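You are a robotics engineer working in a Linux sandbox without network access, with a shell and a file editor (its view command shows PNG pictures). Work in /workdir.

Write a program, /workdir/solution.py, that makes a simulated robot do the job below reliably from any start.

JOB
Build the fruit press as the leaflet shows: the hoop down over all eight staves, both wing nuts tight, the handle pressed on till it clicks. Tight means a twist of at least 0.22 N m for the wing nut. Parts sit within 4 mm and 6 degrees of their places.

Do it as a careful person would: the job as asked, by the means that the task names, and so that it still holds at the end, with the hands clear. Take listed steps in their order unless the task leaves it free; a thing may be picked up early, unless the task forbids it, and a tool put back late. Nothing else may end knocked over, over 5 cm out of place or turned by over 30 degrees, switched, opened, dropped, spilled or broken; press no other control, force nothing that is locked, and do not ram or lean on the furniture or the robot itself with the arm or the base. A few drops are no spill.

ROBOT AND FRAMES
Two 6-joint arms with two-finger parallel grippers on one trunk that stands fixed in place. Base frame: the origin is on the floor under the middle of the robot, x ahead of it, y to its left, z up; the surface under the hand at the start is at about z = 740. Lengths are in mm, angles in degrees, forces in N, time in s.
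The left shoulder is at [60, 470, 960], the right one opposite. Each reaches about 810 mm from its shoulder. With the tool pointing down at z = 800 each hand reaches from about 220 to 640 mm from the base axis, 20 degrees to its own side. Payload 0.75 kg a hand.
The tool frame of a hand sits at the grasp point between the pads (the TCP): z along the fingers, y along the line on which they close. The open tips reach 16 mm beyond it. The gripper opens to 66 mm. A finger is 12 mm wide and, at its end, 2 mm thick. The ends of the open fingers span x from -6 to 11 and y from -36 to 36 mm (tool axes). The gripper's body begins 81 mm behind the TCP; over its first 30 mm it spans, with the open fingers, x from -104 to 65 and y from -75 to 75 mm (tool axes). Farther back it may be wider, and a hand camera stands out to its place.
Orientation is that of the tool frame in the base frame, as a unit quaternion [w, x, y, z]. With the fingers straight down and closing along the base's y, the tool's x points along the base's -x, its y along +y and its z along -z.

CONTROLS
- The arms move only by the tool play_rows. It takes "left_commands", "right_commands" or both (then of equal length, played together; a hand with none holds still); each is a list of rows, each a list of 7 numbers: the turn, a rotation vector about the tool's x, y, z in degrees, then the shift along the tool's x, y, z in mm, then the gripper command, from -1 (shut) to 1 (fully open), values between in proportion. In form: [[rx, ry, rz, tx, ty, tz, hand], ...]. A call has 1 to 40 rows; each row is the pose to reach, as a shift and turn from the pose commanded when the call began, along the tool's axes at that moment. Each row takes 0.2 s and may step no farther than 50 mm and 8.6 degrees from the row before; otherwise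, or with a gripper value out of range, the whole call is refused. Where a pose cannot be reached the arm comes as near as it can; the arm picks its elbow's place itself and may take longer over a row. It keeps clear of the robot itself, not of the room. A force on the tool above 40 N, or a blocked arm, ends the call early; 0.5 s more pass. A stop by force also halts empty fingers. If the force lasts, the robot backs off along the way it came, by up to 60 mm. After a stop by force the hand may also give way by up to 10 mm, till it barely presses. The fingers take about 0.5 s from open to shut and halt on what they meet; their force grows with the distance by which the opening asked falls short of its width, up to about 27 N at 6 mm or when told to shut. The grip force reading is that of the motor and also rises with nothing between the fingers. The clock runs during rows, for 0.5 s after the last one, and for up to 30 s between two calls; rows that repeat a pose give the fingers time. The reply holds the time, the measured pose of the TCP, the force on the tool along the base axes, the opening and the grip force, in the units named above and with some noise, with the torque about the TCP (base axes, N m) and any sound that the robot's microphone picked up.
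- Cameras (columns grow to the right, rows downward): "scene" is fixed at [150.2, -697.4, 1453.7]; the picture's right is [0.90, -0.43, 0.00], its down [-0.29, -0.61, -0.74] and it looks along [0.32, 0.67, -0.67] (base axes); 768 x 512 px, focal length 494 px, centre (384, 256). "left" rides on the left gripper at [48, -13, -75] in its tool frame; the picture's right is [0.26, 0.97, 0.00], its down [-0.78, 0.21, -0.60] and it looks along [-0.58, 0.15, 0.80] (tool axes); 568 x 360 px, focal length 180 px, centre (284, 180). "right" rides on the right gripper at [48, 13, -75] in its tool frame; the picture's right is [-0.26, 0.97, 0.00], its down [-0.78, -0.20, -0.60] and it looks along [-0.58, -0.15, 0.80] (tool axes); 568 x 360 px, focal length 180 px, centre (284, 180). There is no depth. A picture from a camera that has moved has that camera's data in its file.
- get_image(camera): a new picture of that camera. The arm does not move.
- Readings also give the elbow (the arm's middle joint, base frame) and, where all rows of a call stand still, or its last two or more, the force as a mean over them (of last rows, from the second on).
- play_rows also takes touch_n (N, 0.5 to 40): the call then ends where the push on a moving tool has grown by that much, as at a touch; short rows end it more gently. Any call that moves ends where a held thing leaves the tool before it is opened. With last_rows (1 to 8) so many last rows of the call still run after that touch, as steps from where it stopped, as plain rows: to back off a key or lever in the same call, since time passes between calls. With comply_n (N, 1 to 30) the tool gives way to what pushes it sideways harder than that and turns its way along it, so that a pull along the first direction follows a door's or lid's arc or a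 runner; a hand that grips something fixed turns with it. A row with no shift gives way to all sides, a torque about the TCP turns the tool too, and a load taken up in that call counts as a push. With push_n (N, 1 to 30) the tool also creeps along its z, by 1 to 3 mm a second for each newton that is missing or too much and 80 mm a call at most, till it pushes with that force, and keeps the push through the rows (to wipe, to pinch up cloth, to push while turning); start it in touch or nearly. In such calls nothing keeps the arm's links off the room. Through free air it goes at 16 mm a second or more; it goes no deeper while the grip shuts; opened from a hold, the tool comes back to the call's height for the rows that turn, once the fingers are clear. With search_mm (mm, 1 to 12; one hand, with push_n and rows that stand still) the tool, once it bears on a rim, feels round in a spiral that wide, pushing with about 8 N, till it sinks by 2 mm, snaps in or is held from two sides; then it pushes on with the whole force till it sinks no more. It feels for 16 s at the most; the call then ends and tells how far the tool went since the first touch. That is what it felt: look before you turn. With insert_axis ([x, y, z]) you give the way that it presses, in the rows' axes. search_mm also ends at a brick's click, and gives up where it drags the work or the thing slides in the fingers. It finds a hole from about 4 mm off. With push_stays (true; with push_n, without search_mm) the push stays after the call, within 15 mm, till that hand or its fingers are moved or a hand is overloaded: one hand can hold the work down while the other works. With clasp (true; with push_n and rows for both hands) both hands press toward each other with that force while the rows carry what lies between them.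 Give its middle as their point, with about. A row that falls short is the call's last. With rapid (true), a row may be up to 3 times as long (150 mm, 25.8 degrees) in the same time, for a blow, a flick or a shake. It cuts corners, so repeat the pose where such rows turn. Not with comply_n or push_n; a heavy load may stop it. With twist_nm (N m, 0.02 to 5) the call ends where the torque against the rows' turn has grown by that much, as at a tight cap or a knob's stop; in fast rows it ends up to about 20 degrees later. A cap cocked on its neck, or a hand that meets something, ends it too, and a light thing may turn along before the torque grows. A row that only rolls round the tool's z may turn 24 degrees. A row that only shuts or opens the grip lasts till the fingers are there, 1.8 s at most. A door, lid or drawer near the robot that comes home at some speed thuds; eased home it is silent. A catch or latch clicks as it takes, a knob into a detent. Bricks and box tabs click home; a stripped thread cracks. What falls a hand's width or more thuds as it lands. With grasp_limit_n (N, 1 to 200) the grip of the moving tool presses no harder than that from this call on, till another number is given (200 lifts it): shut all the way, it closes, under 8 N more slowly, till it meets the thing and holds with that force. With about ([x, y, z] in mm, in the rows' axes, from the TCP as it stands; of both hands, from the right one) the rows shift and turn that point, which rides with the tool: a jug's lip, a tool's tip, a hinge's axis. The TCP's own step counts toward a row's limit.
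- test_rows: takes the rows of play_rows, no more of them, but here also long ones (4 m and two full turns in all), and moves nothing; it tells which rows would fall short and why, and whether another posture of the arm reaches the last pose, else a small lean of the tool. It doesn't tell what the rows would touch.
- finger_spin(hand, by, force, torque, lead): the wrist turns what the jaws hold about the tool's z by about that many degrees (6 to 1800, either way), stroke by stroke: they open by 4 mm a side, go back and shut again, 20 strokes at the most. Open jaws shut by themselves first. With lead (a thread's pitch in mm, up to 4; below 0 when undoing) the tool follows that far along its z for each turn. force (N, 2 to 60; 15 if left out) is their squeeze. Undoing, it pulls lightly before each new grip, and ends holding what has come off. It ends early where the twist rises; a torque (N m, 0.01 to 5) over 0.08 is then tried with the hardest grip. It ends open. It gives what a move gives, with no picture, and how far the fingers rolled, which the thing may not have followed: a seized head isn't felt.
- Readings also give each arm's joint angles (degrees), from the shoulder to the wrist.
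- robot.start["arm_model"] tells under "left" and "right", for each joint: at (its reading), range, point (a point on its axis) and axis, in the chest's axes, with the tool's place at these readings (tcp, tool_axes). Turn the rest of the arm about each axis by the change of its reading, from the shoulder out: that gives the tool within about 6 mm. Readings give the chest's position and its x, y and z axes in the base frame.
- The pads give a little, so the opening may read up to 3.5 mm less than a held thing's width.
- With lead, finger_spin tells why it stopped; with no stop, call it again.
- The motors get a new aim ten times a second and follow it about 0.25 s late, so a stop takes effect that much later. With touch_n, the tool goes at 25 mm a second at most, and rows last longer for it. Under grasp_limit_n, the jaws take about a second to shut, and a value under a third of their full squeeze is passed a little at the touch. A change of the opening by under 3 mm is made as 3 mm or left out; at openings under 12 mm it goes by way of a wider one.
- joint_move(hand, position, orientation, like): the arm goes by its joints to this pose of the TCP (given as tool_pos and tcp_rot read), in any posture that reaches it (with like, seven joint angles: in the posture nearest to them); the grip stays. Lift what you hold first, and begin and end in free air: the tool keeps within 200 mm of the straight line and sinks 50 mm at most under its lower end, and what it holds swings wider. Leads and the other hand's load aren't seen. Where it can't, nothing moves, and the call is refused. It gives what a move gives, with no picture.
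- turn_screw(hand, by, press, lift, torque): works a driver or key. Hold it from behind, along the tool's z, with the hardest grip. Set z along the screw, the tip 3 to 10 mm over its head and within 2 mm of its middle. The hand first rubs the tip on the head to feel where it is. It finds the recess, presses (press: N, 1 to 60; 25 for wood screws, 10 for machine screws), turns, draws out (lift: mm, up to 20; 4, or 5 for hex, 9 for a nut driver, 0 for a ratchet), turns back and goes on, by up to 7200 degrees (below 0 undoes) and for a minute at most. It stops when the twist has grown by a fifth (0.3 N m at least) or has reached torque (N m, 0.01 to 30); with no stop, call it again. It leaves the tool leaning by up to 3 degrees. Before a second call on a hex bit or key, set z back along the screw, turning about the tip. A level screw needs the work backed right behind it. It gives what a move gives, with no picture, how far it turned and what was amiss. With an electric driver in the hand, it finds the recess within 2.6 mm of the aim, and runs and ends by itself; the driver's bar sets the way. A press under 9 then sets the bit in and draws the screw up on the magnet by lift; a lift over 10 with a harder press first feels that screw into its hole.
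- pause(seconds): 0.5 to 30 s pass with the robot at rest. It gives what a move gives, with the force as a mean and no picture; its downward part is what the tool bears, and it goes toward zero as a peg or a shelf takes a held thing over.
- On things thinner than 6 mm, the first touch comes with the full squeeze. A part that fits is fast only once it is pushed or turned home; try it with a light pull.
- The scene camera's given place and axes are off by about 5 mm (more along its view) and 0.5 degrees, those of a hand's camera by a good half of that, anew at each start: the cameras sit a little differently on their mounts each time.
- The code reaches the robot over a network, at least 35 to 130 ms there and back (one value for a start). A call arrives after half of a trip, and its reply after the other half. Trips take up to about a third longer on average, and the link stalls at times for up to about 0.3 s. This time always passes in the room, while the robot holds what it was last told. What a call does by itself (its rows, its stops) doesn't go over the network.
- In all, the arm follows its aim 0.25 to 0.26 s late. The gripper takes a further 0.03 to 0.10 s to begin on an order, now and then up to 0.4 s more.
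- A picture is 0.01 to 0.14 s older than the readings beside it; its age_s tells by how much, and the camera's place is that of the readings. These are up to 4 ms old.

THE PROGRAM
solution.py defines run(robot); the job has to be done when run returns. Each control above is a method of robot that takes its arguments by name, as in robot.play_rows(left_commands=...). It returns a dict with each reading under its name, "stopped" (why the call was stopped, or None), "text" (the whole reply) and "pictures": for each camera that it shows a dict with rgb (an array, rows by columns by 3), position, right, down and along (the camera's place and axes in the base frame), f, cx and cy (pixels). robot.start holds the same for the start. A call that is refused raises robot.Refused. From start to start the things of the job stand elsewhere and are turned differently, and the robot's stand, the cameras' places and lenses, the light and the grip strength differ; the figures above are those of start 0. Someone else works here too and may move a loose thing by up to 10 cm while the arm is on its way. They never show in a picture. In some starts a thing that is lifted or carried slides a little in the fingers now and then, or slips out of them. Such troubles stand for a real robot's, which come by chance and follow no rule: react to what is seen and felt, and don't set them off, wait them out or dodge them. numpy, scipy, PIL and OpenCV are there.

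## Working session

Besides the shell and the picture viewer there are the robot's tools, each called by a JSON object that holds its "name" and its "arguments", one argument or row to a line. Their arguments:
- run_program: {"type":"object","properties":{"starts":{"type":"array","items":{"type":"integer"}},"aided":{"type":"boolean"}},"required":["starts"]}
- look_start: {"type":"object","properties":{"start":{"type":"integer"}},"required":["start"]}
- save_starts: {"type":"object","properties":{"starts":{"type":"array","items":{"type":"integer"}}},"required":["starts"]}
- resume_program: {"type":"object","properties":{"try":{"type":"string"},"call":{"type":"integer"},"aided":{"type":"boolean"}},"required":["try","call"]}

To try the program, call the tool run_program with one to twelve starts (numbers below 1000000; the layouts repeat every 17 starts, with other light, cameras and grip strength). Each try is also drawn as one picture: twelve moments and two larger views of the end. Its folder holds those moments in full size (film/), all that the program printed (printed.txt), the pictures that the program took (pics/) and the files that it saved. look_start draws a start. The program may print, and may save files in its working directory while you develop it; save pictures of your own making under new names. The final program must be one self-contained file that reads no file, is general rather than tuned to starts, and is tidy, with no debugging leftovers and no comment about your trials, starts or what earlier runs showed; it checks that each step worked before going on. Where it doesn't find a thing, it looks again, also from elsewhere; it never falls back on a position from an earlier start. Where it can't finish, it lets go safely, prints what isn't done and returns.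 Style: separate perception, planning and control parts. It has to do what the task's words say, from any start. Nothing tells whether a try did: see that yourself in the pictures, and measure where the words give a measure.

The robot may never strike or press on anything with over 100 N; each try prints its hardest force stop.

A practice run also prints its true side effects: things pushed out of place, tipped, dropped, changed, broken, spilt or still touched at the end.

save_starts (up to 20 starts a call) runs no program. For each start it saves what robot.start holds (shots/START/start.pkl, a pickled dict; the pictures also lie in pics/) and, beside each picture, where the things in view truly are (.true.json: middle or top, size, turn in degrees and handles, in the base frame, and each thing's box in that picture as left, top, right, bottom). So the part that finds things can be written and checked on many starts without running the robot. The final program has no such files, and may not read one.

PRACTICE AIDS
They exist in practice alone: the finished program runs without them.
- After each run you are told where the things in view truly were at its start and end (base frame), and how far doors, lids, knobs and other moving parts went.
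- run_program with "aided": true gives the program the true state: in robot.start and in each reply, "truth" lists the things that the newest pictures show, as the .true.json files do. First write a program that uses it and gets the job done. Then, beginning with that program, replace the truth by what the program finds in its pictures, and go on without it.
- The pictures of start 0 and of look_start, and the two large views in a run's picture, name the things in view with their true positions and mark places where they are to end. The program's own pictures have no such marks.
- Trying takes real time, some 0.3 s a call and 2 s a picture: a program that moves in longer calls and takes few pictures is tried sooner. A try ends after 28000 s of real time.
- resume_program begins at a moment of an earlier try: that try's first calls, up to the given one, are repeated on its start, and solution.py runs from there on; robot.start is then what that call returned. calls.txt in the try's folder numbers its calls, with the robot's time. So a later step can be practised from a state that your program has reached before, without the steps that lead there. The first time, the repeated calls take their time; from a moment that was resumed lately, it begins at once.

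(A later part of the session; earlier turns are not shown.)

```bash
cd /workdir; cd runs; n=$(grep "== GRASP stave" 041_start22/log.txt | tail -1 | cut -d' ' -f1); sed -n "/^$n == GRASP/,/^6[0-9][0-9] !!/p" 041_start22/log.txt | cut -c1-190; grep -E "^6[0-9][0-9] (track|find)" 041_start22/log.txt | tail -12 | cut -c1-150
```

```text
569 == GRASP stave left faces 40 0.0 cost 4.29 open 34 [592.9 164.8 802.3]
572 track rack 0.53 641 moved [ 1.7 -1.1  1.7] [-0.3 -0.2  0.3]
572 track stave 0.65 144 moved [-0.2 -2.1 -0.6] [ 0.3  0.1 -0. ]
573   step to [595.5 171.9 855.9] miss [ 0.7  1.3 -0.8] F [-4.5  1.6  1.2] gap 33.8
574 track rack 0.55 611 moved [ 0.3 -0.3 -0. ] [ 0.2 -0.   0.2]
574 track stave 0.72 171 moved [ 0.8 -1.  -0.5] [-0.1 -0.2  2.6]
575   step to [595.  161.1 844.1] miss [ 1.  -0.6  2.6] F [12.  -3.9 -1.7] gap 33.8
576   step to [594.8 158.9 841.6] miss [ 0.1  1.2 -0.7] F [ 1.9 -0.7  2.2] gap 33.8
577   step to [594.6 156.8 839. ] miss [-1.6  0.5  0.4] F [-8.2  2.4  0.9] gap 33.8
578   step to [594.4 154.7 836.5] miss [-0.2  0.2 -0.9] F [-9.1  4.   0.4] gap 33.8
579   step to [594.4 154.7 836.5] miss [-0.1  0.1 -0.9] F [-9.6  3.9  0.7] gap 33.8
581   grip 0 8.8
582   step to [595.3 161.  761.1] miss [ 0.7  1.2 -0.8] F [ 1.2  0.1 -4.4] gap 8.8
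583   step to [595.3 161.  771.1] miss [-0.1  1.4 -0.7] F [ 0.8  0.5 -2.9] gap 8.8
584   step to [595.3 161.  787.6] miss [-1.   0.  -0.8] F [ 0.4 -0.1 -3.7] gap 8.8
584 == LEAVE foot cost 7.92 open 34 [335.9 -78.9 792.7]
585 held stave 0.79 141 slack 1 lips moved [ 2.1 -0.9 -2.4] [1.1 1.2 0.4] at [594.3 163.1 837.5] [([591.0, 158.0, 836.0], -96.0, 0)]
587 held stave 0.54 142 slack 1 lips moved [-0.5  0.2  0.8] [-0.2 -0.7  0. ] at [505.2  -0.3 880.3] [([501.0, -7.0, 878.0], -18.0, 1)]
589 track foot 0.65 444 moved [ 5.3  2.4 -0.3] [ 0.2 -0.2  0.2]
589 held stave 0.68 127 slack 0.12 lips moved [14.5  0.6 -3.4] [-4.  10.1 -5.3] at [333.7 -73.2 870.5] [([331.0, -82.0, 875.0], -35.0, 0)]
590   step to [341.5 -76.4 817.1] miss [-0.5  0.7 -1.3] F [ 1.8 -6.9 -2.3] gap 8.8
591 track foot 0.74 299 moved [-2.5 -1.8 -0.1] [ 0.2  0.  -0.5]
591 held stave 0.7 107 slack 0.12 lips moved [-0.1  0.3 -0.2] [-0.   0.1  0.2] at [340.4 -75.7 866.2] [([337.0, -84.0, 872.0], -41.0, 10)]
592   step to [338.6 -77.7 811.9] miss [0.4 0.7 1.7] F [-0.1  0.3  2.1] gap 8.8
593   step to [338.6 -77.7 808.4] miss [-1.   0.9 -0.7] F [-0.2  4.9  2. ] gap 8.8
594   step to [338.6 -77.7 804.9] miss [ 1.1 -1.1  2.5] F [0.5 2.6 2.1] gap 8.8
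595   step to [338.6 -77.7 801.4] miss [-0.1  0.3 -1.5] F [-1.7  5.7  1.3] gap 8.8
596   step to [338.6 -77.7 797.9] miss [ 0.3 -1.3  1.5] F [ 0.  -1.2  1.9] gap 8.8
597   step to [338.6 -77.7 794.4] miss [-0.2 -0.8  3.3] F [-0.8  5.   4.2] gap 8.8
598   step to [338.6 -77.7 790.9] miss [ 0.2 -1.9  6.8] F [-1.9  4.   8.7] gap 8.8
599 track foot 0.71 304 moved [-0.8  0.2  0.2] [-0.1  0.   0.4]
599 held stave 0.69 89 slack 0.12 lips moved [-0.2  0.5 -0.1] [-0.1 -0.   0.3] at [338.1 -79.6 848.4] [([334.0, -88.0, 854.0], -42.0, 10)]
601   grip 34 33.8
602   step to [326.4 -73.8 903.3] miss [ 0.2  0.5 -0.8] F [ 3.6 -6.1 -1.2] gap 33.8
603   step to [307.  -57.2 924.3] miss [0.2 0.3 0. ] F [ 1.1 -5.4 -2.6] gap 33.8
604 track foot 0.58 490 moved [-0.   1.1 -0.5] [0.1 0.2 0.2]
604 track stave 0.47 127 moved [-10.8  -8.5  -8. ] [-1.7  3.6 -4.1]
606 track foot 0.6 1025 moved [-0.  -3.  -0.2] [-0.5  0.3 -0.3]
606 track stave 0.16 32 moved [-2.1 11.5 -9.3] [3.6 0.8 0.2]
608 track foot 0.63 738 moved [-0.8 -2.1  0.9] [-0.3 -0.3  0.1]
608 track stave 0.35 23 moved [ 37.7 -26.2   3.6] [-3.4 -3.4  8.3]
608 !! Trying again: the stave does not sit as it should.
608 track foot 0.63 738 moved [-0.8 -2.1  0.9] [-0.3 -0.3  0.1]
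608 track stave 0.35 23 moved [ 37.7 -26.2   3.6] [-3.4 -3.4  8.3]
617 track stave 0.28 41 moved [ 2.1 -1.6 -3. ] [ 0.4 -0.2  0.2]
617 track stave 0.22 54 moved [ 0.2 -0.6 -3.5] [ 0.2 -0.1  1.6]
617 track stave 0.12 52 moved [-0.5 -1.5 -5. ] [ 0.2 -0.2 -0.2]
617 track stave 0.02 41 moved [-0.2  0.2 -2.8] [ 0.2  0.1 -0. ]
617 track stave 0.28 41 moved [ 2.1 -1.6 -3. ] [ 0.4 -0.2  0.2]
617 track stave 0.22 54 moved [ 0.2 -0.6 -3.5] [ 0.2 -0.1  1.6]
617 track stave 0.12 52 moved [-0.5 -1.5 -5. ] [ 0.2 -0.2 -0.2]
623 find stave 6 None
628 find stave 8 None
653 find stave 20 None
```

```bash
cd /workdir/runs; sed -n "/===== STEP fit_handle/,\$p" 041_start25/log.txt | grep -E "== |!!|held" | cut -c1-190 | head -50
```

```text
1096 ===== STEP fit_handle
1096 == GRASP handle left hub 40 0.0 cost 3.53 open 50 [332.  164.  751.5]
1111 == LEAVE head cost 5.35 open 50 [361.  -18.2 984.7]
1112 held handle 0.57 92 slack 1 lips moved [ 2.6  0.9 -0.6] [-5.   5.9 -6. ] at [332.9 168.1 783.5] [([335.0, 164.0, 780.0], -15.0, 0)]
1114 held handle 0.52 92 slack 1 lips moved [ 0.3  0.5 -0.2] [-1.4  0.3  0.2] at [ 501.8  130.9 1029.8] [([501.0, 123.0, 1029.0], -39.0, 6)]
1116 held handle 0.45 93 slack 0.12 lips moved [0.2 0.  0.1] [0.  0.2 0.1] at [ 360.2  -16.6 1027.1] [([357.0, -21.0, 1026.0], -61.0, 6)]
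1120 held handle 0.44 93 slack 0.12 lips moved [0.  0.  0.1] [-0.   0.1  0. ] at [ 361.2  -18.3 1017. ] [([358.0, -23.0, 1017.0], -61.0, 7)]
1125 held handle 0.5 87 slack 0.12 lips moved [ 1.  -0.2 -2.2] [-1.   4.  -0.9] at [ 361.6  -18.1 1008.4] [([358.0, -23.0, 1008.0], -60.0, 2)]
1125 == NOT IN handle [[ 0.6 -0.2 15.3]]
1130 held handle 0.48 87 slack 1 lips moved [ 0.3  0.1 -0.6] [-0.8  0.6 -0.3] at [ 361.7  -16.8 1030.1] [([358.0, -23.0, 1029.0], -60.0, 2)]
1132 held handle 0.51 88 slack 1 lips moved [-0.1  0.2  0.3] [-0.  -0.1  0.2] at [ 360.5  -18.3 1027.2] [([357.0, -24.0, 1027.0], -62.0, 5)]
1133 held handle 0.49 88 slack 0.12 lips moved [-0.  0.  0.] [0. 0. 0.] at [ 360.6  -18.3 1027.3] [([357.0, -24.0, 1027.0], -62.0, 5)]
1135 held handle 0.49 88 slack 0.12 lips moved [-0. -0.  0.] [ 0. -0.  0.] at [ 360.6  -17.7 1016.3] [([357.0, -23.0, 1016.0], -62.0, 5)]
1140 held handle 0.38 87 slack 0.12 lips moved [-0.4 -0.1 -0.5] [ 0.   0.6 -0.1] at [ 360.   -19.5 1008. ] [([356.0, -25.0, 1008.0], -61.0, 2)]
1140 == NOT IN handle [[-1.2 -2.2 15.4]]
1145 held handle 0.47 82 slack 1 lips moved [ 1.2 -0.4 -1.7] [-0.9  3.1 -0.9] at [ 360.3  -17.7 1027.1] [([356.0, -24.0, 1027.0], -61.0, 2)]
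1147 held handle 0.49 82 slack 1 lips moved [ 0.8 -0.6 -0.5] [ 0.1  1.  -0.4] at [ 359.5  -16.7 1026.5] [([355.0, -24.0, 1026.0], -62.0, 3)]
1148 held handle 0.51 80 slack 0.12 lips moved [ 0. -0. -0.] [ 0. -0. -0.] at [ 359.5  -16.6 1026.2] [([355.0, -24.0, 1026.0], -62.0, 3)]
1152 held handle 0.42 80 slack 0.12 lips moved [-0. -0. -0.] [-0.  0. -0.] at [ 360.   -16.9 1017.6] [([355.0, -24.0, 1018.0], -62.0, 4)]
1157 held handle 0.34 80 slack 0.12 lips moved [-0.4 -0.1 -0.2] [-0.  -0.1 -0.2] at [ 359.8  -17.6 1007.7] [([355.0, -25.0, 1008.0], -61.0, 2)]
1157 == NOT IN handle [[-1.3 -0.1 14.9]]
1162 held handle 0.5 83 slack 1 lips moved [3.2 1.2 1.8] [-1.2  5.7  1.6] at [ 360.   -17.7 1022.8] [([356.0, -24.0, 1027.0], -61.0, 1)]
1164 held handle 0.45 82 slack 1 lips moved [-0.5  0.2 -0.5] [-0.6 -0.7  0.4] at [ 360.3  -18.8 1027.3] [([356.0, -25.0, 1031.0], -61.0, 6)]
1165 held handle 0.44 82 slack 0.12 lips moved [0.1 0.  0.1] [0.  0.  0.1] at [ 360.2  -19.  1027.4] [([356.0, -25.0, 1032.0], -61.0, 6)]
1167 held handle 0.44 82 slack 0.12 lips moved [0.  0.  0.1] [0.  0.1 0. ] at [ 359.1  -18.6 1015.3] [([355.0, -25.0, 1020.0], -61.0, 7)]
1173 held handle 0.41 81 slack 0.12 lips moved [-0.5 -0.1  0.1] [ 0.  -0.2 -0.1] at [ 359.5  -20.2 1004.3] [([356.0, -26.0, 1008.0], -60.0, 5)]
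1173 == NOT IN handle [[-1.6 -2.9 12. ]]
1178 held handle 0.5 79 slack 1 lips moved [ 1.  -0.3 -1.2] [-0.4  2.4 -0.4] at [ 360.   -18.8 1025.5] [([356.0, -26.0, 1030.0], -60.0, 5)]
1180 held handle 0.47 79 slack 1 lips moved [-0.1 -0.4 -0. ] [0.5 0.  0.1] at [ 359.7  -19.9 1024.4] [([356.0, -27.0, 1029.0], -61.0, 6)]
1181 held handle 0.48 80 slack 0.12 lips moved [0. 0. 0.] [0. 0. 0.] at [ 359.9  -19.9 1024.6] [([356.0, -27.0, 1029.0], -61.0, 6)]
1183 held handle 0.45 81 slack 0.12 lips moved [-0.1  0.   0. ] [-0.  0.  0.] at [ 361.   -19.3 1015.4] [([357.0, -26.0, 1020.0], -61.0, 6)]
1189 held handle 0.45 81 slack 0.12 lips moved [-0.  -0.  -0.1] [-0.   0.1  0. ] at [ 362.1  -19.3 1003.7] [([358.0, -26.0, 1008.0], -60.0, 6)]
1189 == NOT IN handle [[ 1.4 -2.3 11.6]]
1194 held handle 0.52 77 slack 1 lips moved [ 0.   0.3 -0.2] [-0.8  0.   0.3] at [ 363.1  -19.4 1025.5] [([359.0, -26.0, 1030.0], -60.0, 5)]
1196 held handle 0.48 78 slack 1 lips moved [ 0.5 -0.5 -0.4] [ 0.5  0.8 -1.4] at [ 362.4  -15.9 1025.2] [([358.0, -23.0, 1030.0], -61.0, 6)]
1197 held handle 0.49 78 slack 0.12 lips moved [ 0. -0. -0.] [ 0. -0. -0.] at [ 362.5  -15.9 1025.1] [([358.0, -23.0, 1030.0], -61.0, 6)]
1200 held handle 0.47 78 slack 0.12 lips moved [-0.2  0.   0.1] [ 0.  -0.1  0.1] at [ 361.   -17.7 1014.8] [([357.0, -25.0, 1019.0], -61.0, 6)]
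1209 held handle 0.47 78 slack 0.12 lips moved [-0.1  0.   0.1] [ 0.  -0.1  0.1] at [ 362.3  -17.5 1003.8] [([358.0, -24.0, 1008.0], -60.0, 6)]
1209 == NOT IN handle [[ 1.4 -0.1 11.5]]
1213 !! Trying again: the handle does not go in.
1215 !! Stopped, because there is no place for the handle. Not done: the handle.
```

```bash
cd /workdir; wc -l src/*.py; ls runs | tail -20
```

```text
   164 src/a_geometry.py
   113 src/b_shapes.py
   268 src/c_parts.py
   252 src/d_view.py
    86 src/e_track.py
   128 src/e_where.py
   409 src/f_plan.py
   268 src/h_control.py
   410 src/i_hands.py
   157 src/j_job.py
  2255 total
040_start2
040_start3
040_start4
040_start5
040_start6
040_start7
040_start8
040_start9
041_start17
041_start18
041_start20
041_start21
041_start22
041_start24
041_start25
041_start28
041_start29
041_start31
041_start32
041_start33
```

```bash
cd /workdir; cat src/a_geometry.py src/b_shapes.py src/c_parts.py
```

```text
"""Builds the fruit press: strainer, eight staves, hoop, head, wing nuts, handle.

Lengths are in mm, angles in degrees, poses are 4 x 4 matrices.  The file has
five parts: geometry, perception, planning, control, and the job's steps.
"""
import contextlib
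import copy
import dataclasses
import functools
import itertools
import math

import cv2
import numpy as np
from scipy.optimize import least_squares
from scipy.sparse.csgraph import dijkstra
from scipy.spatial.transform import Rotation

# =============================================================================
# Geometry: poses, the arms, and the shapes of the parts
# =============================================================================

HANDS = ("left", "right")
TABLE_Z = 740.0
UP = np.array([0.0, 0.0, 1.0])
inv = np.linalg.inv
norm = np.linalg.norm


def pose(rotation=np.eye(3), position=(0, 0, 0)):
    matrix = np.eye(4)
    matrix[:3, :3], matrix[:3, 3] = rotation, position
    return matrix


def shift(x=0.0, y=0.0, z=0.0):
    return pose(position=(x, y, z))


def turn(vector):
    return pose(Rotation.from_rotvec(np.array(vector, float), degrees=True).as_matrix())


def rot_about(axis, angle):
    matrix, a, b = np.eye(4), (axis + 1) % 3, (axis + 2) % 3
    matrix[a, a] = matrix[b, b] = math.cos(math.radians(angle))
    matrix[b, a] = math.sin(math.radians(angle))
    matrix[a, b] = -matrix[b, a]
    return matrix


rot_x, rot_y, rot_z = (functools.partial(rot_about, axis) for axis in range(3))


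def turns(count):
    return [rot_z(360 * k / count) for k in range(count)]


def turn_of(matrix):
    return Rotation.from_matrix(matrix[:3, :3]).as_rotvec(degrees=True)


def apply(matrix, points):
    return np.asarray(points, float) @ matrix[:3, :3].T + matrix[:3, 3]


def unit(vector):
    return vector / np.maximum(norm(vector, axis=-1, keepdims=True), 1e-9)


def heading(vector):
    return math.degrees(math.atan2(vector[1], vector[0]))


def wrap(angle, period=360.0):
    return (angle + period / 2) % period - period / 2


def angle_between(a, b):
    return np.degrees(np.arccos(np.clip(unit(a) @ unit(b), -1, 1)))


def swing(source, target):
    """The least turn that takes one direction to another."""
    return turn(unit(np.cross(source, target)) * angle_between(source, target))


def on_table(x, y, yaw=0.0):
    return shift(x, y, TABLE_Z) @ rot_z(yaw)


def twist(matrix):
    """A small pose change as six numbers: shift, then turn."""
    return np.r_[matrix[:3, 3], turn_of(matrix)]


def untwist(vector):
    return pose(turn(vector[3:])[:3, :3], vector[:3])


def between(first, second, share):
    return first @ untwist(share * twist(inv(first) @ second))


SHOULDER = {"left": np.array([60.0, 470.0, 960.0]), "right": np.array([60.0, -470.0, 960.0])}
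SENSE = {"left": -1, "right": 1}
UPPER_ARM, FOREARM, WRIST, CRANK = 305.85, 300.0, 199.8, 11.227
JOINT_RANGE = np.array([[-60, 100], [-70, 70], [20, 158], [-120, 120], [13, 123], [-170, 170.0]])
FULL_REACH = 598.0
POINTING_DOWN = pose(np.diag([-1.0, 1.0, -1.0]))


def other(hand):
    return HANDS[hand == "left"]


def elbow_of(hand, joints):
    return shift(*SHOULDER[hand]) @ rot_z(SENSE[hand] * joints[0]) @ rot_y(joints[1] + CRANK) @ shift(z=UPPER_ARM)


def forward(hand, joints):
    sense = SENSE[hand]
    wrist = elbow_of(hand, joints) @ rot_y(joints[2] - CRANK) @ shift(z=FOREARM) @ rot_z(sense * joints[3])
    return wrist @ rot_y(joints[4]) @ rot_z(sense * joints[5]) @ shift(z=WRIST)


def jacobian(hand, joints, point):
    """The shift of a point of the tool (m) and the turn (rad) for each radian of each joint, in the base frame."""
    tool = forward(hand, joints)
    moved = [forward(hand, joints + step) for step in 0.01 * np.eye(6)]
    return np.array([[*(apply(new, point) - apply(tool, point)) / 1000, *np.radians(turn_of(new @ inv(tool)))]
                     for new in moved]).T / np.radians(0.01)


def stretch(hand, tool):
    """The distance from the shoulder to the wrist."""
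    return norm(tool[:3, 3] - WRIST * tool[:3, 2] - SHOULDER[hand])


def inverse(hand, tool):
    """The joint angles for a tool pose with the elbow up; beyond reach, those of the straight arm."""
    sense = SENSE[hand]
    wrist = tool[:3, 3] - WRIST * tool[:3, 2] - SHOULDER[hand]
    bend = np.arccos(np.clip((wrist @ wrist - UPPER_ARM ** 2 - FOREARM ** 2) / (2 * UPPER_ARM * FOREARM), -1, 1))
    lean = np.degrees(np.arctan2(norm(wrist[:2]), wrist[2])
                      - np.arctan2(FOREARM * np.sin(bend), UPPER_ARM + FOREARM * np.cos(bend)))
    local = (rot_z(heading(wrist)) @ rot_y(lean + np.degrees(bend))).T @ tool
    return np.array([sense * heading(wrist), lean - CRANK, np.degrees(bend) + CRANK, sense * heading(local[:2, 2]),
                     np.degrees(np.arccos(np.clip(local[2, 2], -1, 1))), sense * heading(local[2, :2] * (-1, 1))])


def allowed(joints):
    return bool((joints > JOINT_RANGE[:, 0]).all() and (joints < JOINT_RANGE[:, 1]).all())


def reachable(hand, tool):
    return stretch(hand, tool) <= FULL_REACH and allowed(inverse(hand, tool))


def outward(hand, point, lean=0.0, roll=0.0):
    """The tool at a point, pointing down but leaning away from its shoulder, then rolled."""
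    away = heading(np.asarray(point, float) - SHOULDER[hand])
    return shift(*point) @ rot_z(away) @ rot_y(-lean) @ POINTING_DOWN @ rot_z(roll)


def loft(*rings):
    """A closed body through polygons that run counter-clockwise, seen from the last."""
    count = len(rings[0])
    faces = [list(range(count))[::-1], [count * (len(rings) - 1) + i for i in range(count)]]
    for level in range(len(rings) - 1):
        faces += band(level * count, (level + 1) * count, count)
    return np.vstack(rings).astype(float), faces


def band(first, second, count):
    return [[first + i, first + (i + 1) % count, second + (i + 1) % count, second + i] for i in range(count)]


def circle(radius, z, count, phase=0.0):
    angles = np.radians(phase + 360.0 * np.arange(count) / count)
    return np.c_[radius * np.cos(angles), radius * np.sin(angles), np.full(count, z)]


def lathe(profile, count=24, phase=0.0):
    """A turned body; the profile lists (radius, z) from its underside round to its top."""
    return loft(*[circle(radius, z, count, phase) for radius, z in profile])


def ring(profile, count=48):
    vertices = np.vstack([circle(radius, z, count) for radius, z in profile])
    levels = len(profile)
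    return vertices, [f for k in range(levels) for f in band(k * count, (k + 1) % levels * count, count)]


def prism(outline, low, high):
    return loft([(x, y, low) for x, y in outline], [(x, y, high) for x, y in outline])


def box(x0, x1, y0, y1, z0, z1):
    return prism([(x0, y0), (x1, y0), (x1, y1), (x0, y1)], z0, z1)


def placed(matrix, body):
    return apply(matrix, body[0]), body[1]


class Shape:
    """A part's surface as coloured bodies, with points strung along its edges."""

    def __init__(self, bodies, spacing=2.5):
        self.vertices = np.vstack([body[0] for _, body in bodies])
        self.colours = sorted({colour for colour, _ in bodies})
        self.hulls, triangles, sides, start = [], [], {}, 0
        for colour, (vertices, faces) in bodies:
            self.hulls.append(slice(start, start + len(vertices)))
            for face in faces:
                corners = vertices[face]
                normal = unit(np.cross(corners, np.roll(corners, -1, 0)).sum(0))
                face = [start + i for i in face]
                tint = self.colours.index(colour)
                triangles += [(face[0], face[k], face[k + 1], tint) for k in range(1, len(face) - 1)]
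                for a, b in zip(face, face[1:] + face[:1]):
                    sides.setdefault((min(a, b), max(a, b), tint), []).append(normal)
            start += len(vertices)
        self.triangles, self.triangle_tint = np.array(triangles)[:, :3], np.array(triangles)[:, 3]
        ends = np.array(list(sides))
        normals = np.array([pair[:2] for pair in sides.values()])
        spans = self.vertices[ends[:, 1]] - self.vertices[ends[:, 0]]
        counts = np.round(norm(spans, axis=1) / spacing + 0.2).astype(int)
        edge = np.repeat(np.arange(len(ends)), counts)
        self.share = np.concatenate([(np.arange(n) + 0.5) / max(n, 1) for n in counts])
        self.ends = ends[edge, :2]
        self.points = self.vertices[ends[edge, 0]] + spans[edge] * self.share[:, None]
        self.steps = spans[edge] / counts[edge, None]
        self.normals, self.tint = normals[edge], ends[edge, 2]
        self.sharp = (self.normals[:, 0] * self.normals[:, 1]).sum(1) < np.cos(np.radians(35))
        self.centre = (self.vertices.min(0) + self.vertices.max(0)) / 2
        self.radius = norm(self.vertices - self.centre, axis=1).max()


    def cloud(self):
        """Points all over the surface, about 4 mm apart."""
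        corners = self.vertices[self.triangles]
        areas = norm(np.cross(corners[:, 1] - corners[:, 0], corners[:, 2] - corners[:, 0]), axis=1) / 2
        corners = np.repeat(corners, np.round(areas / 8).astype(int), axis=0)
        shares = np.random.default_rng(0).dirichlet((1, 1, 1), len(corners))
        points = np.vstack([self.vertices, self.points, np.einsum("nk,nkj->nj", shares, corners)])
        return points[np.unique(np.floor(points / 4), axis=0, return_index=True)[1]]

    def boxes(self):
        return [box(*np.c_[self.vertices[hull].min(0), self.vertices[hull].max(0)].ravel()) for hull in self.hulls]


class Solid:
    """Six-sided convex blocks, each with a margin round it, for measuring clearances."""

    def __init__(self, blocks):
        self.corners = np.vstack([vertices for (vertices, _), _ in blocks])
        self.margins = np.repeat([margin for _, margin in blocks], 8)
        planes = []
        for (vertices, faces), margin in blocks:
            for face in faces:
                normal = unit(np.cross(vertices[face], np.roll(vertices[face], -1, 0)).sum(0))
                planes.append([*normal, -(vertices @ normal).max() - margin])
        self.planes = np.array(planes, np.float32)

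    def clearance(self, place, cloud, limit):
        corners = apply(place, self.corners)
        result = min(limit, (corners[:, 2] - self.margins).min() - TABLE_Z + 4)
        border = limit + self.margins.max()
        near = cloud[((cloud > corners.min(0) - border) & (cloud < corners.max(0) + border)).all(1)]
        if len(near):
            heights = self.planes[:, :3] @ apply(inv(place), near).T.astype(np.float32) + self.planes[:, 3:]
            result = min(result, heights.reshape(-1, 6, len(near)).max(1).min())
        return float(result)

def finger_shape(side):
    tip = [(-1.9, 0, 16.2), (8.1, 0, 16.7), (8.1, 1.6, 16.7), (-1.9, 1.6, 16.2)]
    root = [(-26.6, 6.8, -55), (22.3, 7.3, -55), (22.3, 34.2, -55), (-25, 24, -55)]
    bodies = [loft(root, tip), box(-17.8, 21.5, 7.1, 27, -85, -55),
              placed(shift(17.8, 0, -49) @ rot_x(-90), lathe([(9.4, 7.7), (9.4, 26.5)], 16))]
    if side < 0:
        bodies = [(vertices * (1, -1, 1), [face[::-1] for face in faces]) for vertices, faces in bodies]
    return bodies


FINGERS = {side: Shape([("black", body) for body in finger_shape(side)]) for side in (1, -1)}


def fingers_at(tool, gap):
    return [(FINGERS[side], tool @ shift(y=side * gap / 2)) for side in (1, -1)]


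def jaws_shape(gap):
    return Shape([("black", placed(shift(y=side * gap / 2), body))
                  for side in (1, -1) for body in finger_shape(side)], 1.5)


def gripper_blocks(hand, gap):
    camera_y = 13 * SENSE[hand]
    housing = [box(-27, 32, -72, 72, -101, -76), box(38, 65, camera_y - 13, camera_y + 13, -92, -68),
               box(-104, -20, -22, 22, -137, -97), box(-27, 27, -27, 27, -170, -101), box(-33, 33, -35, 35, -230, -170)]
    blocks = [(block, 5.0) for block in housing]
    for side in (1, -1):
        knuckle = box(8, 27, *sorted((7 * side, 27 * side)), -59, -40)
        for block in (*finger_shape(side)[:2], knuckle):
            blocks.append((placed(shift(y=side * gap / 2), block), 0.0))
    return blocks


@functools.lru_cache(maxsize=None)
def gripper_solid(hand, gap):
    return Solid(gripper_blocks(hand, gap))


FOREARM_SOLID = Solid([(box(-28, 28, -30, 30, 0, FOREARM), 5.0)])
FINGERTIP = np.array([3.0, 0.0, 16.0])

POST_X, POST_TOP, SHOULDER_Z, RIM_RADIUS, RIM_TOP = 100.8, 211.0, 185.8, 82.4, 61.6
FLOOR_Z, WALL_TOP, POCKET_RADIUS, HOOP_Z = 49.8, 65.8, 55.2, 134.8


def foot_shape():
    """The foot; its spout is drawn on both sides, so that it does not matter which way round it stands."""
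    def octagon(profile):
        return placed(rot_z(22.5), ring([(r / np.cos(np.pi / 8), z) for r, z in profile], 8))

    def wedge(inner, outer, half, z):
        return [(inner, -0.3, z), (outer, -half, z), (outer, half, z), (inner, 0.3, z)]

    def pad(inner, outer, half, z):
        return [(inner, -half, z), (outer, -half, z), (outer, half, z), (inner, half, z)]

    def spout(y, half, low, high):
        return [(-half, y, low), (half, y, low), (half, y, high), (-half, y, high)]

    red = [lathe([(75.9, 36.1), (85.4, 49.2), (85.4, RIM_TOP), (79.3, RIM_TOP), (79.3, FLOOR_Z)], 48),
           octagon([(49.9, FLOOR_Z), (49.9, 62.4), (48.2, WALL_TOP), (46.3, WALL_TOP), (46.3, FLOOR_Z)]),
           octagon([(64.6, FLOOR_Z), (64.6, WALL_TOP), (62.8, WALL_TOP), (60.5, 62.1), (60.5, FLOOR_Z)])]
    red += [placed(same, loft(spout(-81.4, 16, 42, 59.4), spout(-112.6, 7.1, 42.5, 47))) for same in turns(2)]
    red += [placed(rot_z(22.5 + 45 * k), loft(wedge(48.3, 63.1, 6.7, 61.8), wedge(51.4, 63.6, 5.4, WALL_TOP)))
            for k in range(8)]
    red += [placed(rot_z(45 + 90 * k), loft(pad(89.4, 107.2, 9.3, 3), pad(54.5, 75.8, 12.2, 38))) for k in range(4)]
    red += [placed(rot_z(a), box(82.4, 114, -12.9, 12.9, 41.5, 59.1)) for a in (0, 180)]
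    pads = [placed(rot_z(45 + 90 * k) @ shift(98.5), lathe([(14.1, 0), (14.1, 3)], 16)) for k in range(4)]
    post = lathe([(7, 59.1), (7, SHOULDER_Z), (4, SHOULDER_Z), (4, POST_TOP - 1), (3, POST_TOP)], 16)
    return Shape([("red", body) for body in red] + [("black", body) for body in pads]
                 + [("steel", placed(shift(x), post)) for x in (POST_X, -POST_X)])


def rack_shape():
    walls = [box(x - 21.9, x + 21.9, y + side * 10 - 3.3, y + side * 10 + 3.3, 11.5, 26)
             for x, y in RACK_SLOTS for side in (1, -1)]
    return Shape([("wood", body) for body in [box(-64.7, 64.7, -94.7, 94.7, 0, 11.5), *walls]])


def stave_shape():
    def section(inset, z):
        return [(x * (17.1 - inset), y * (5.1 - inset), z) for x, y in ((-1, -1), (1, -1), (1, 1), (-1, 1))]

    return Shape([("wood", loft(section(1.2, 0), section(0, 4), section(0, 96), section(1.2, 100)))], 2.0)


def head_shape():
    spindle = lathe([(7.4, 10), (7.4, PEG_ROOT), (4.9, PEG_ROOT), (4.9, 117.4), (3.5, PEG_TOP)], 16)
    holes = [("hole", placed(shift(x), lathe([(4.6, BAR_TOP - 0.1), (4.6, BAR_TOP + 0.1)], 12)))
             for x in (POST_X, -POST_X)]
    return Shape([("wood", lathe([(46.2, 0), (46.2, 10)], 40)), ("red", box(-116, 116, -14, 14, BAR_LOW, BAR_TOP)),
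                  ("red", lathe([(15.9, BAR_TOP), (14, 75)])), ("steel", spindle), *holes])


def nut_shape(colour="brass"):
    wing = prism([(8.7, 0.1), (13.7, 3.7), (21, 12.3), (19.9, 22), (13.2, 21.9), (5.2, 12)], -1.8, 1.8)
    return Shape([(colour, ring([(4.2, 0), (9.1, 0), (9.1, 12.2), (4.2, 12.2)], 16))]
                 + [(colour, placed(rot_z(a) @ rot_x(90), wing)) for a in (0, 180)], 1.5)


def handle_shape():
    def section(radius, y):
        return [(x + radius * math.cos(angle), y, 10 + z + radius * math.sin(angle))
                for k, (x, z) in enumerate([(4, 3), (-4, 3), (-4, -3), (4, -3)])
                for angle in np.radians(90 * k + np.arange(0, 91, 30))]

    end = [(0.1, 55), (1.5, 54.6), (2.6, 53.5), (3, 52)]
    bar = loft(*[section(radius, y) for radius, y in end], *[section(radius, -y) for radius, y in end[::-1]])
    return Shape([("black", lathe([(12.9, 0), (12.9, 19.5), (6.5, 23)], 20)), ("black", bar)], 2.0)


RACK_SLOTS = [(x, y) for x in (-35, 35) for y in (-75, -25, 25, 75)]
BAR_LOW, BAR_TOP, PEG_ROOT, PEG_TOP = 49.5, 62.5, 105.3, 121.0
FOOT, RACK, HEAD, NUT, HANDLE = foot_shape(), rack_shape(), head_shape(), nut_shape(), handle_shape()
STAVE = stave_shape()
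HOOP = Shape([("black", ring([(66, 0), (69.5, 0), (69.5, 18), (51.3, 18), (51.3, 15)]))])
DISC = Shape([("steel", lathe([(40, 0), (44.5, 4), (44.5, 6)], 40)), ("steel", lathe([(8, 6), (8, 25), (7, 26)], 16))])

UPRIGHT, NUT_ROLL = np.eye(4), 15.0


def resting(shape, turned):
    """The pose of a shape that is turned so and lies on the origin."""
    return shift(*-apply(turned, shape.centre)[:2], -apply(turned, shape.vertices)[:, 2].min()) @ turned


class Grasp:
    """A way to hold a part: the tool's pose in the part's frame.

    A lean above 0 puts the camera underneath.  Fingers that approach askew turn the part as they shut.
    With a tilt the part is left on its edge, to drop flat by itself.  The gap may differ from the width by its give.
    """

    def __init__(self, name, frame, width, depth, lean, skew, cost):
        self.name, self.width, self.lean, self.cost, self.skew = name, width, lean, cost, skew
        self.tilt, self.give = None, 4.5
        self.tool, self.approach = (frame @ rot_z(angle) @ POINTING_DOWN @ rot_y(-lean) @ shift(z=depth)
                                    @ shift(*-FINGERTIP) for angle in (0, skew))


def pinch(name, centre, yaw, width, depth, leans, cost=0.0, best=5.0, skew=0.0, frame=UPRIGHT):
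    """The grasps that close on the same spots; the tips reach so deep past the centre."""
    return [Grasp(name, frame @ shift(*centre) @ rot_z(yaw), width, depth, lean, skew,
                  cost + (0 if best is None else ((lean - best) / 25) ** 2)) for lean in leans]


def nut_grasps():
    """By the tips of its wings, also when it has rolled onto one of them; and, far out, across its body."""
    def by_tips(name, height, yaw, lean, cost):
        return pinch(name, (0, 0, height), yaw, 41, 5 + 2 * max(0, 1 - abs(abs(lean) - 90) / 25), [lean], cost, None)[0]

    grasps = [by_tips("tips", 14.5, 90, lean, 0) for lean in range(-140, 141, 5)]
    grasps += [by_tips("rolled", 16, 90 + way * NUT_ROLL / 2, side * lean, 1 + abs(lean - 90) / 20)
               for way in (1, -1) for side in (1, -1) for lean in range(45, 136, 10)]
    for grasp in [copy.copy(grasp) for grasp in grasps if 45 <= abs(grasp.lean) <= 75]:
        axis = grasp.tool[:3, 1] * np.sign(grasp.lean)
        edge = shift(*np.cross(axis, UP) * 9)
        grasp.tilt, grasp.cost = edge @ turn(22 * axis) @ inv(edge), grasp.cost + 2
        grasps.append(grasp)
    lying = inv(resting(NUT, rot_x(90)))
    for flip, skew in itertools.product((0, 180), (0, 20, -20, 40, -40)):
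        cost = 8 + abs(skew) / 10
        grasps += pinch("body", (0, 4, 9), flip, 15, 5, range(-20, 31, 10), cost, None, skew, lying)
        for grasp in pinch("wing", (10, 0, 9), flip, 19, 5, FAR_LEANS, cost + 2, None, skew, lying):
            grasp.give = 9.0
            grasps.append(grasp)
    return grasps


@dataclasses.dataclass(eq=False)
class Kind:
    """A kind of part: shape, colour, the turns that leave it the same, how it can be held and how it can rest."""

    name: str
    shape: Shape
    colour: str
    symmetry: list
    grasps: list = ()
    lying: list = ()            # the turns from upright in which it may also rest
    confusion: float = 120.0    # its outline from above may look alike when it is turned by this much
    lips: list = ((0, 0, 0),)   # the points that have to meet their places as it is fitted
    play: tuple = (3.5, 4.0)    # how far it may be tilted and turned in its place
    faint: float = 0.45         # the least support of a fit that counts as a sighting
    fitted: Shape = None        # its shape off the table, where it may mirror other colours

    def __post_init__(self):
        self.rests = [UPRIGHT, *(resting(self.shape, way) for way in self.lying)]
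        self.fitted = self.fitted or self.shape


FAR_LEANS = (-45, -35, -20, 0, 20, 30, 35, 40, 45, 50, 55)
KINDS = {kind.name: kind for kind in [
    Kind("foot", FOOT, "red", turns(2), confusion=20.0),
    Kind("rack", RACK, "wood", turns(2)),
    Kind("disc", DISC, "speckled", turns(24), pinch("knob", (0, 0, 18), 0, 16, 8, range(-10, 51, 10)),
         play=(4.5, 180)),
    Kind("stave", STAVE, "wood", turns(2),
         pinch("faces", (0, 0, 91), 0, 10, 10, range(-15, 41, 5))
         + pinch("edges", (0, 0, 91), 90, 34, 10, range(-15, 41, 5))),
    Kind("hoop", HOOP, "black", turns(24),
         [grasp for yaw in (90, -90) for grasp in pinch("wall", (60.4, 0, 14), yaw, 18, 4.5, range(-10, 41, 10))],
         play=(3.5, 180)),
    Kind("head", HEAD, "red", turns(2),
         [grasp for yaw in range(0, 180, 15) for grasp in pinch(
             "along" if abs(yaw - 90) < 20 else "across", (0, 0, 90), yaw, 15, 9, range(-10, 51, 10), best=15)],
         lips=[(POST_X, 0, BAR_LOW), (-POST_X, 0, BAR_LOW)]),
    Kind("nut", NUT, "brass", turns(2), nut_grasps(),
         [rot_x(90), rot_x(90) @ rot_z(NUT_ROLL), rot_x(90) @ rot_z(-NUT_ROLL), rot_x(126)],
         play=(7, 180), faint=0.38, fitted=nut_shape("any")),
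    Kind("handle", HANDLE, "black", turns(2), pinch("hub", (0, 0, 13), 90, 26, 7, range(-10, 51, 10))
         + [grasp for yaw in (68, 112) for grasp in pinch("hub", (0, 0, 15), yaw, 26, 5, range(-30, 51, 10), 2)]
         + [grasp for y in (-40, 40) for skew in (0, 25, -25, 45, -45)
            for grasp in pinch("bar", (0, y, 12), 90, 14, 5, FAR_LEANS, 8 + abs(skew) / 10, skew=skew)],
         play=(10, 3.5), faint=0.4),
]}


class Thing:
    """A part as last seen.

    rest is its pose over the spot of the table that it stands on, and doubt how far off it may be.
    seat is the thing that it sits on, and entry how far it has to rise to come free of that.
    berths are those between which it was last carried.
    """

    def __init__(self, kind, place, rest=UPRIGHT, doubt=8.0):
        self.kind, self.name, self.colour = kind, kind.name, kind.colour
        self.place, self.rest, self.doubt = place, rest, doubt
        self.seat, self.entry, self.berths, self.lost, self.fast = None, 0.0, [], False, False

    @property
    def shape(self):
        return self.kind.fitted if self.seat else self.kind.shape

    @property
    def centre(self):
        return apply(self.place, self.shape.centre)

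    def put(self, place, seat, entry):
        """Notes that it was left in this pose."""
        self.place, self.seat, self.entry, self.doubt = place, seat, entry, 1.5
        place = seat.levelled() @ inv(seat.place) @ place if seat else place
        self.rest = shift(*-place[:2, 3], -TABLE_Z) @ place

    def levelled(self):
        """The nearest pose in which it rests as it should."""
        turned = self.place @ inv(self.rest)
        level = on_table(0, 0, heading((turned[0, 0] + turned[1, 1], turned[1, 0] - turned[0, 1]))) @ self.rest
        return shift(*(self.centre - apply(level, self.shape.centre))[:2]) @ level

    def hunches(self):
        """Twins of it where it was last seen, and in the berths between which it was carried."""
        yield copy.copy(self)
        for berth in self.berths:
            twin = copy.copy(self)
            twin.put(berth.place, berth.base, berth.entry)
            yield twin

    def tumbled(self):
        """Twins of it in the other ways in which it may have come to rest on the same spot."""
        for rest in () if self.seat else self.kind.rests:
            rest = max((rest @ same for same in self.kind.symmetry), key=lambda rest: rest[2, :3] @ self.rest[2, :3])
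            if 10 < angle_between(rest[2, :3], self.rest[2, :3]) < 50:
                twin = Thing(self.kind, self.place, rest, max(self.doubt, 3.0))
                twin.place = twin.levelled()
                yield twin
```

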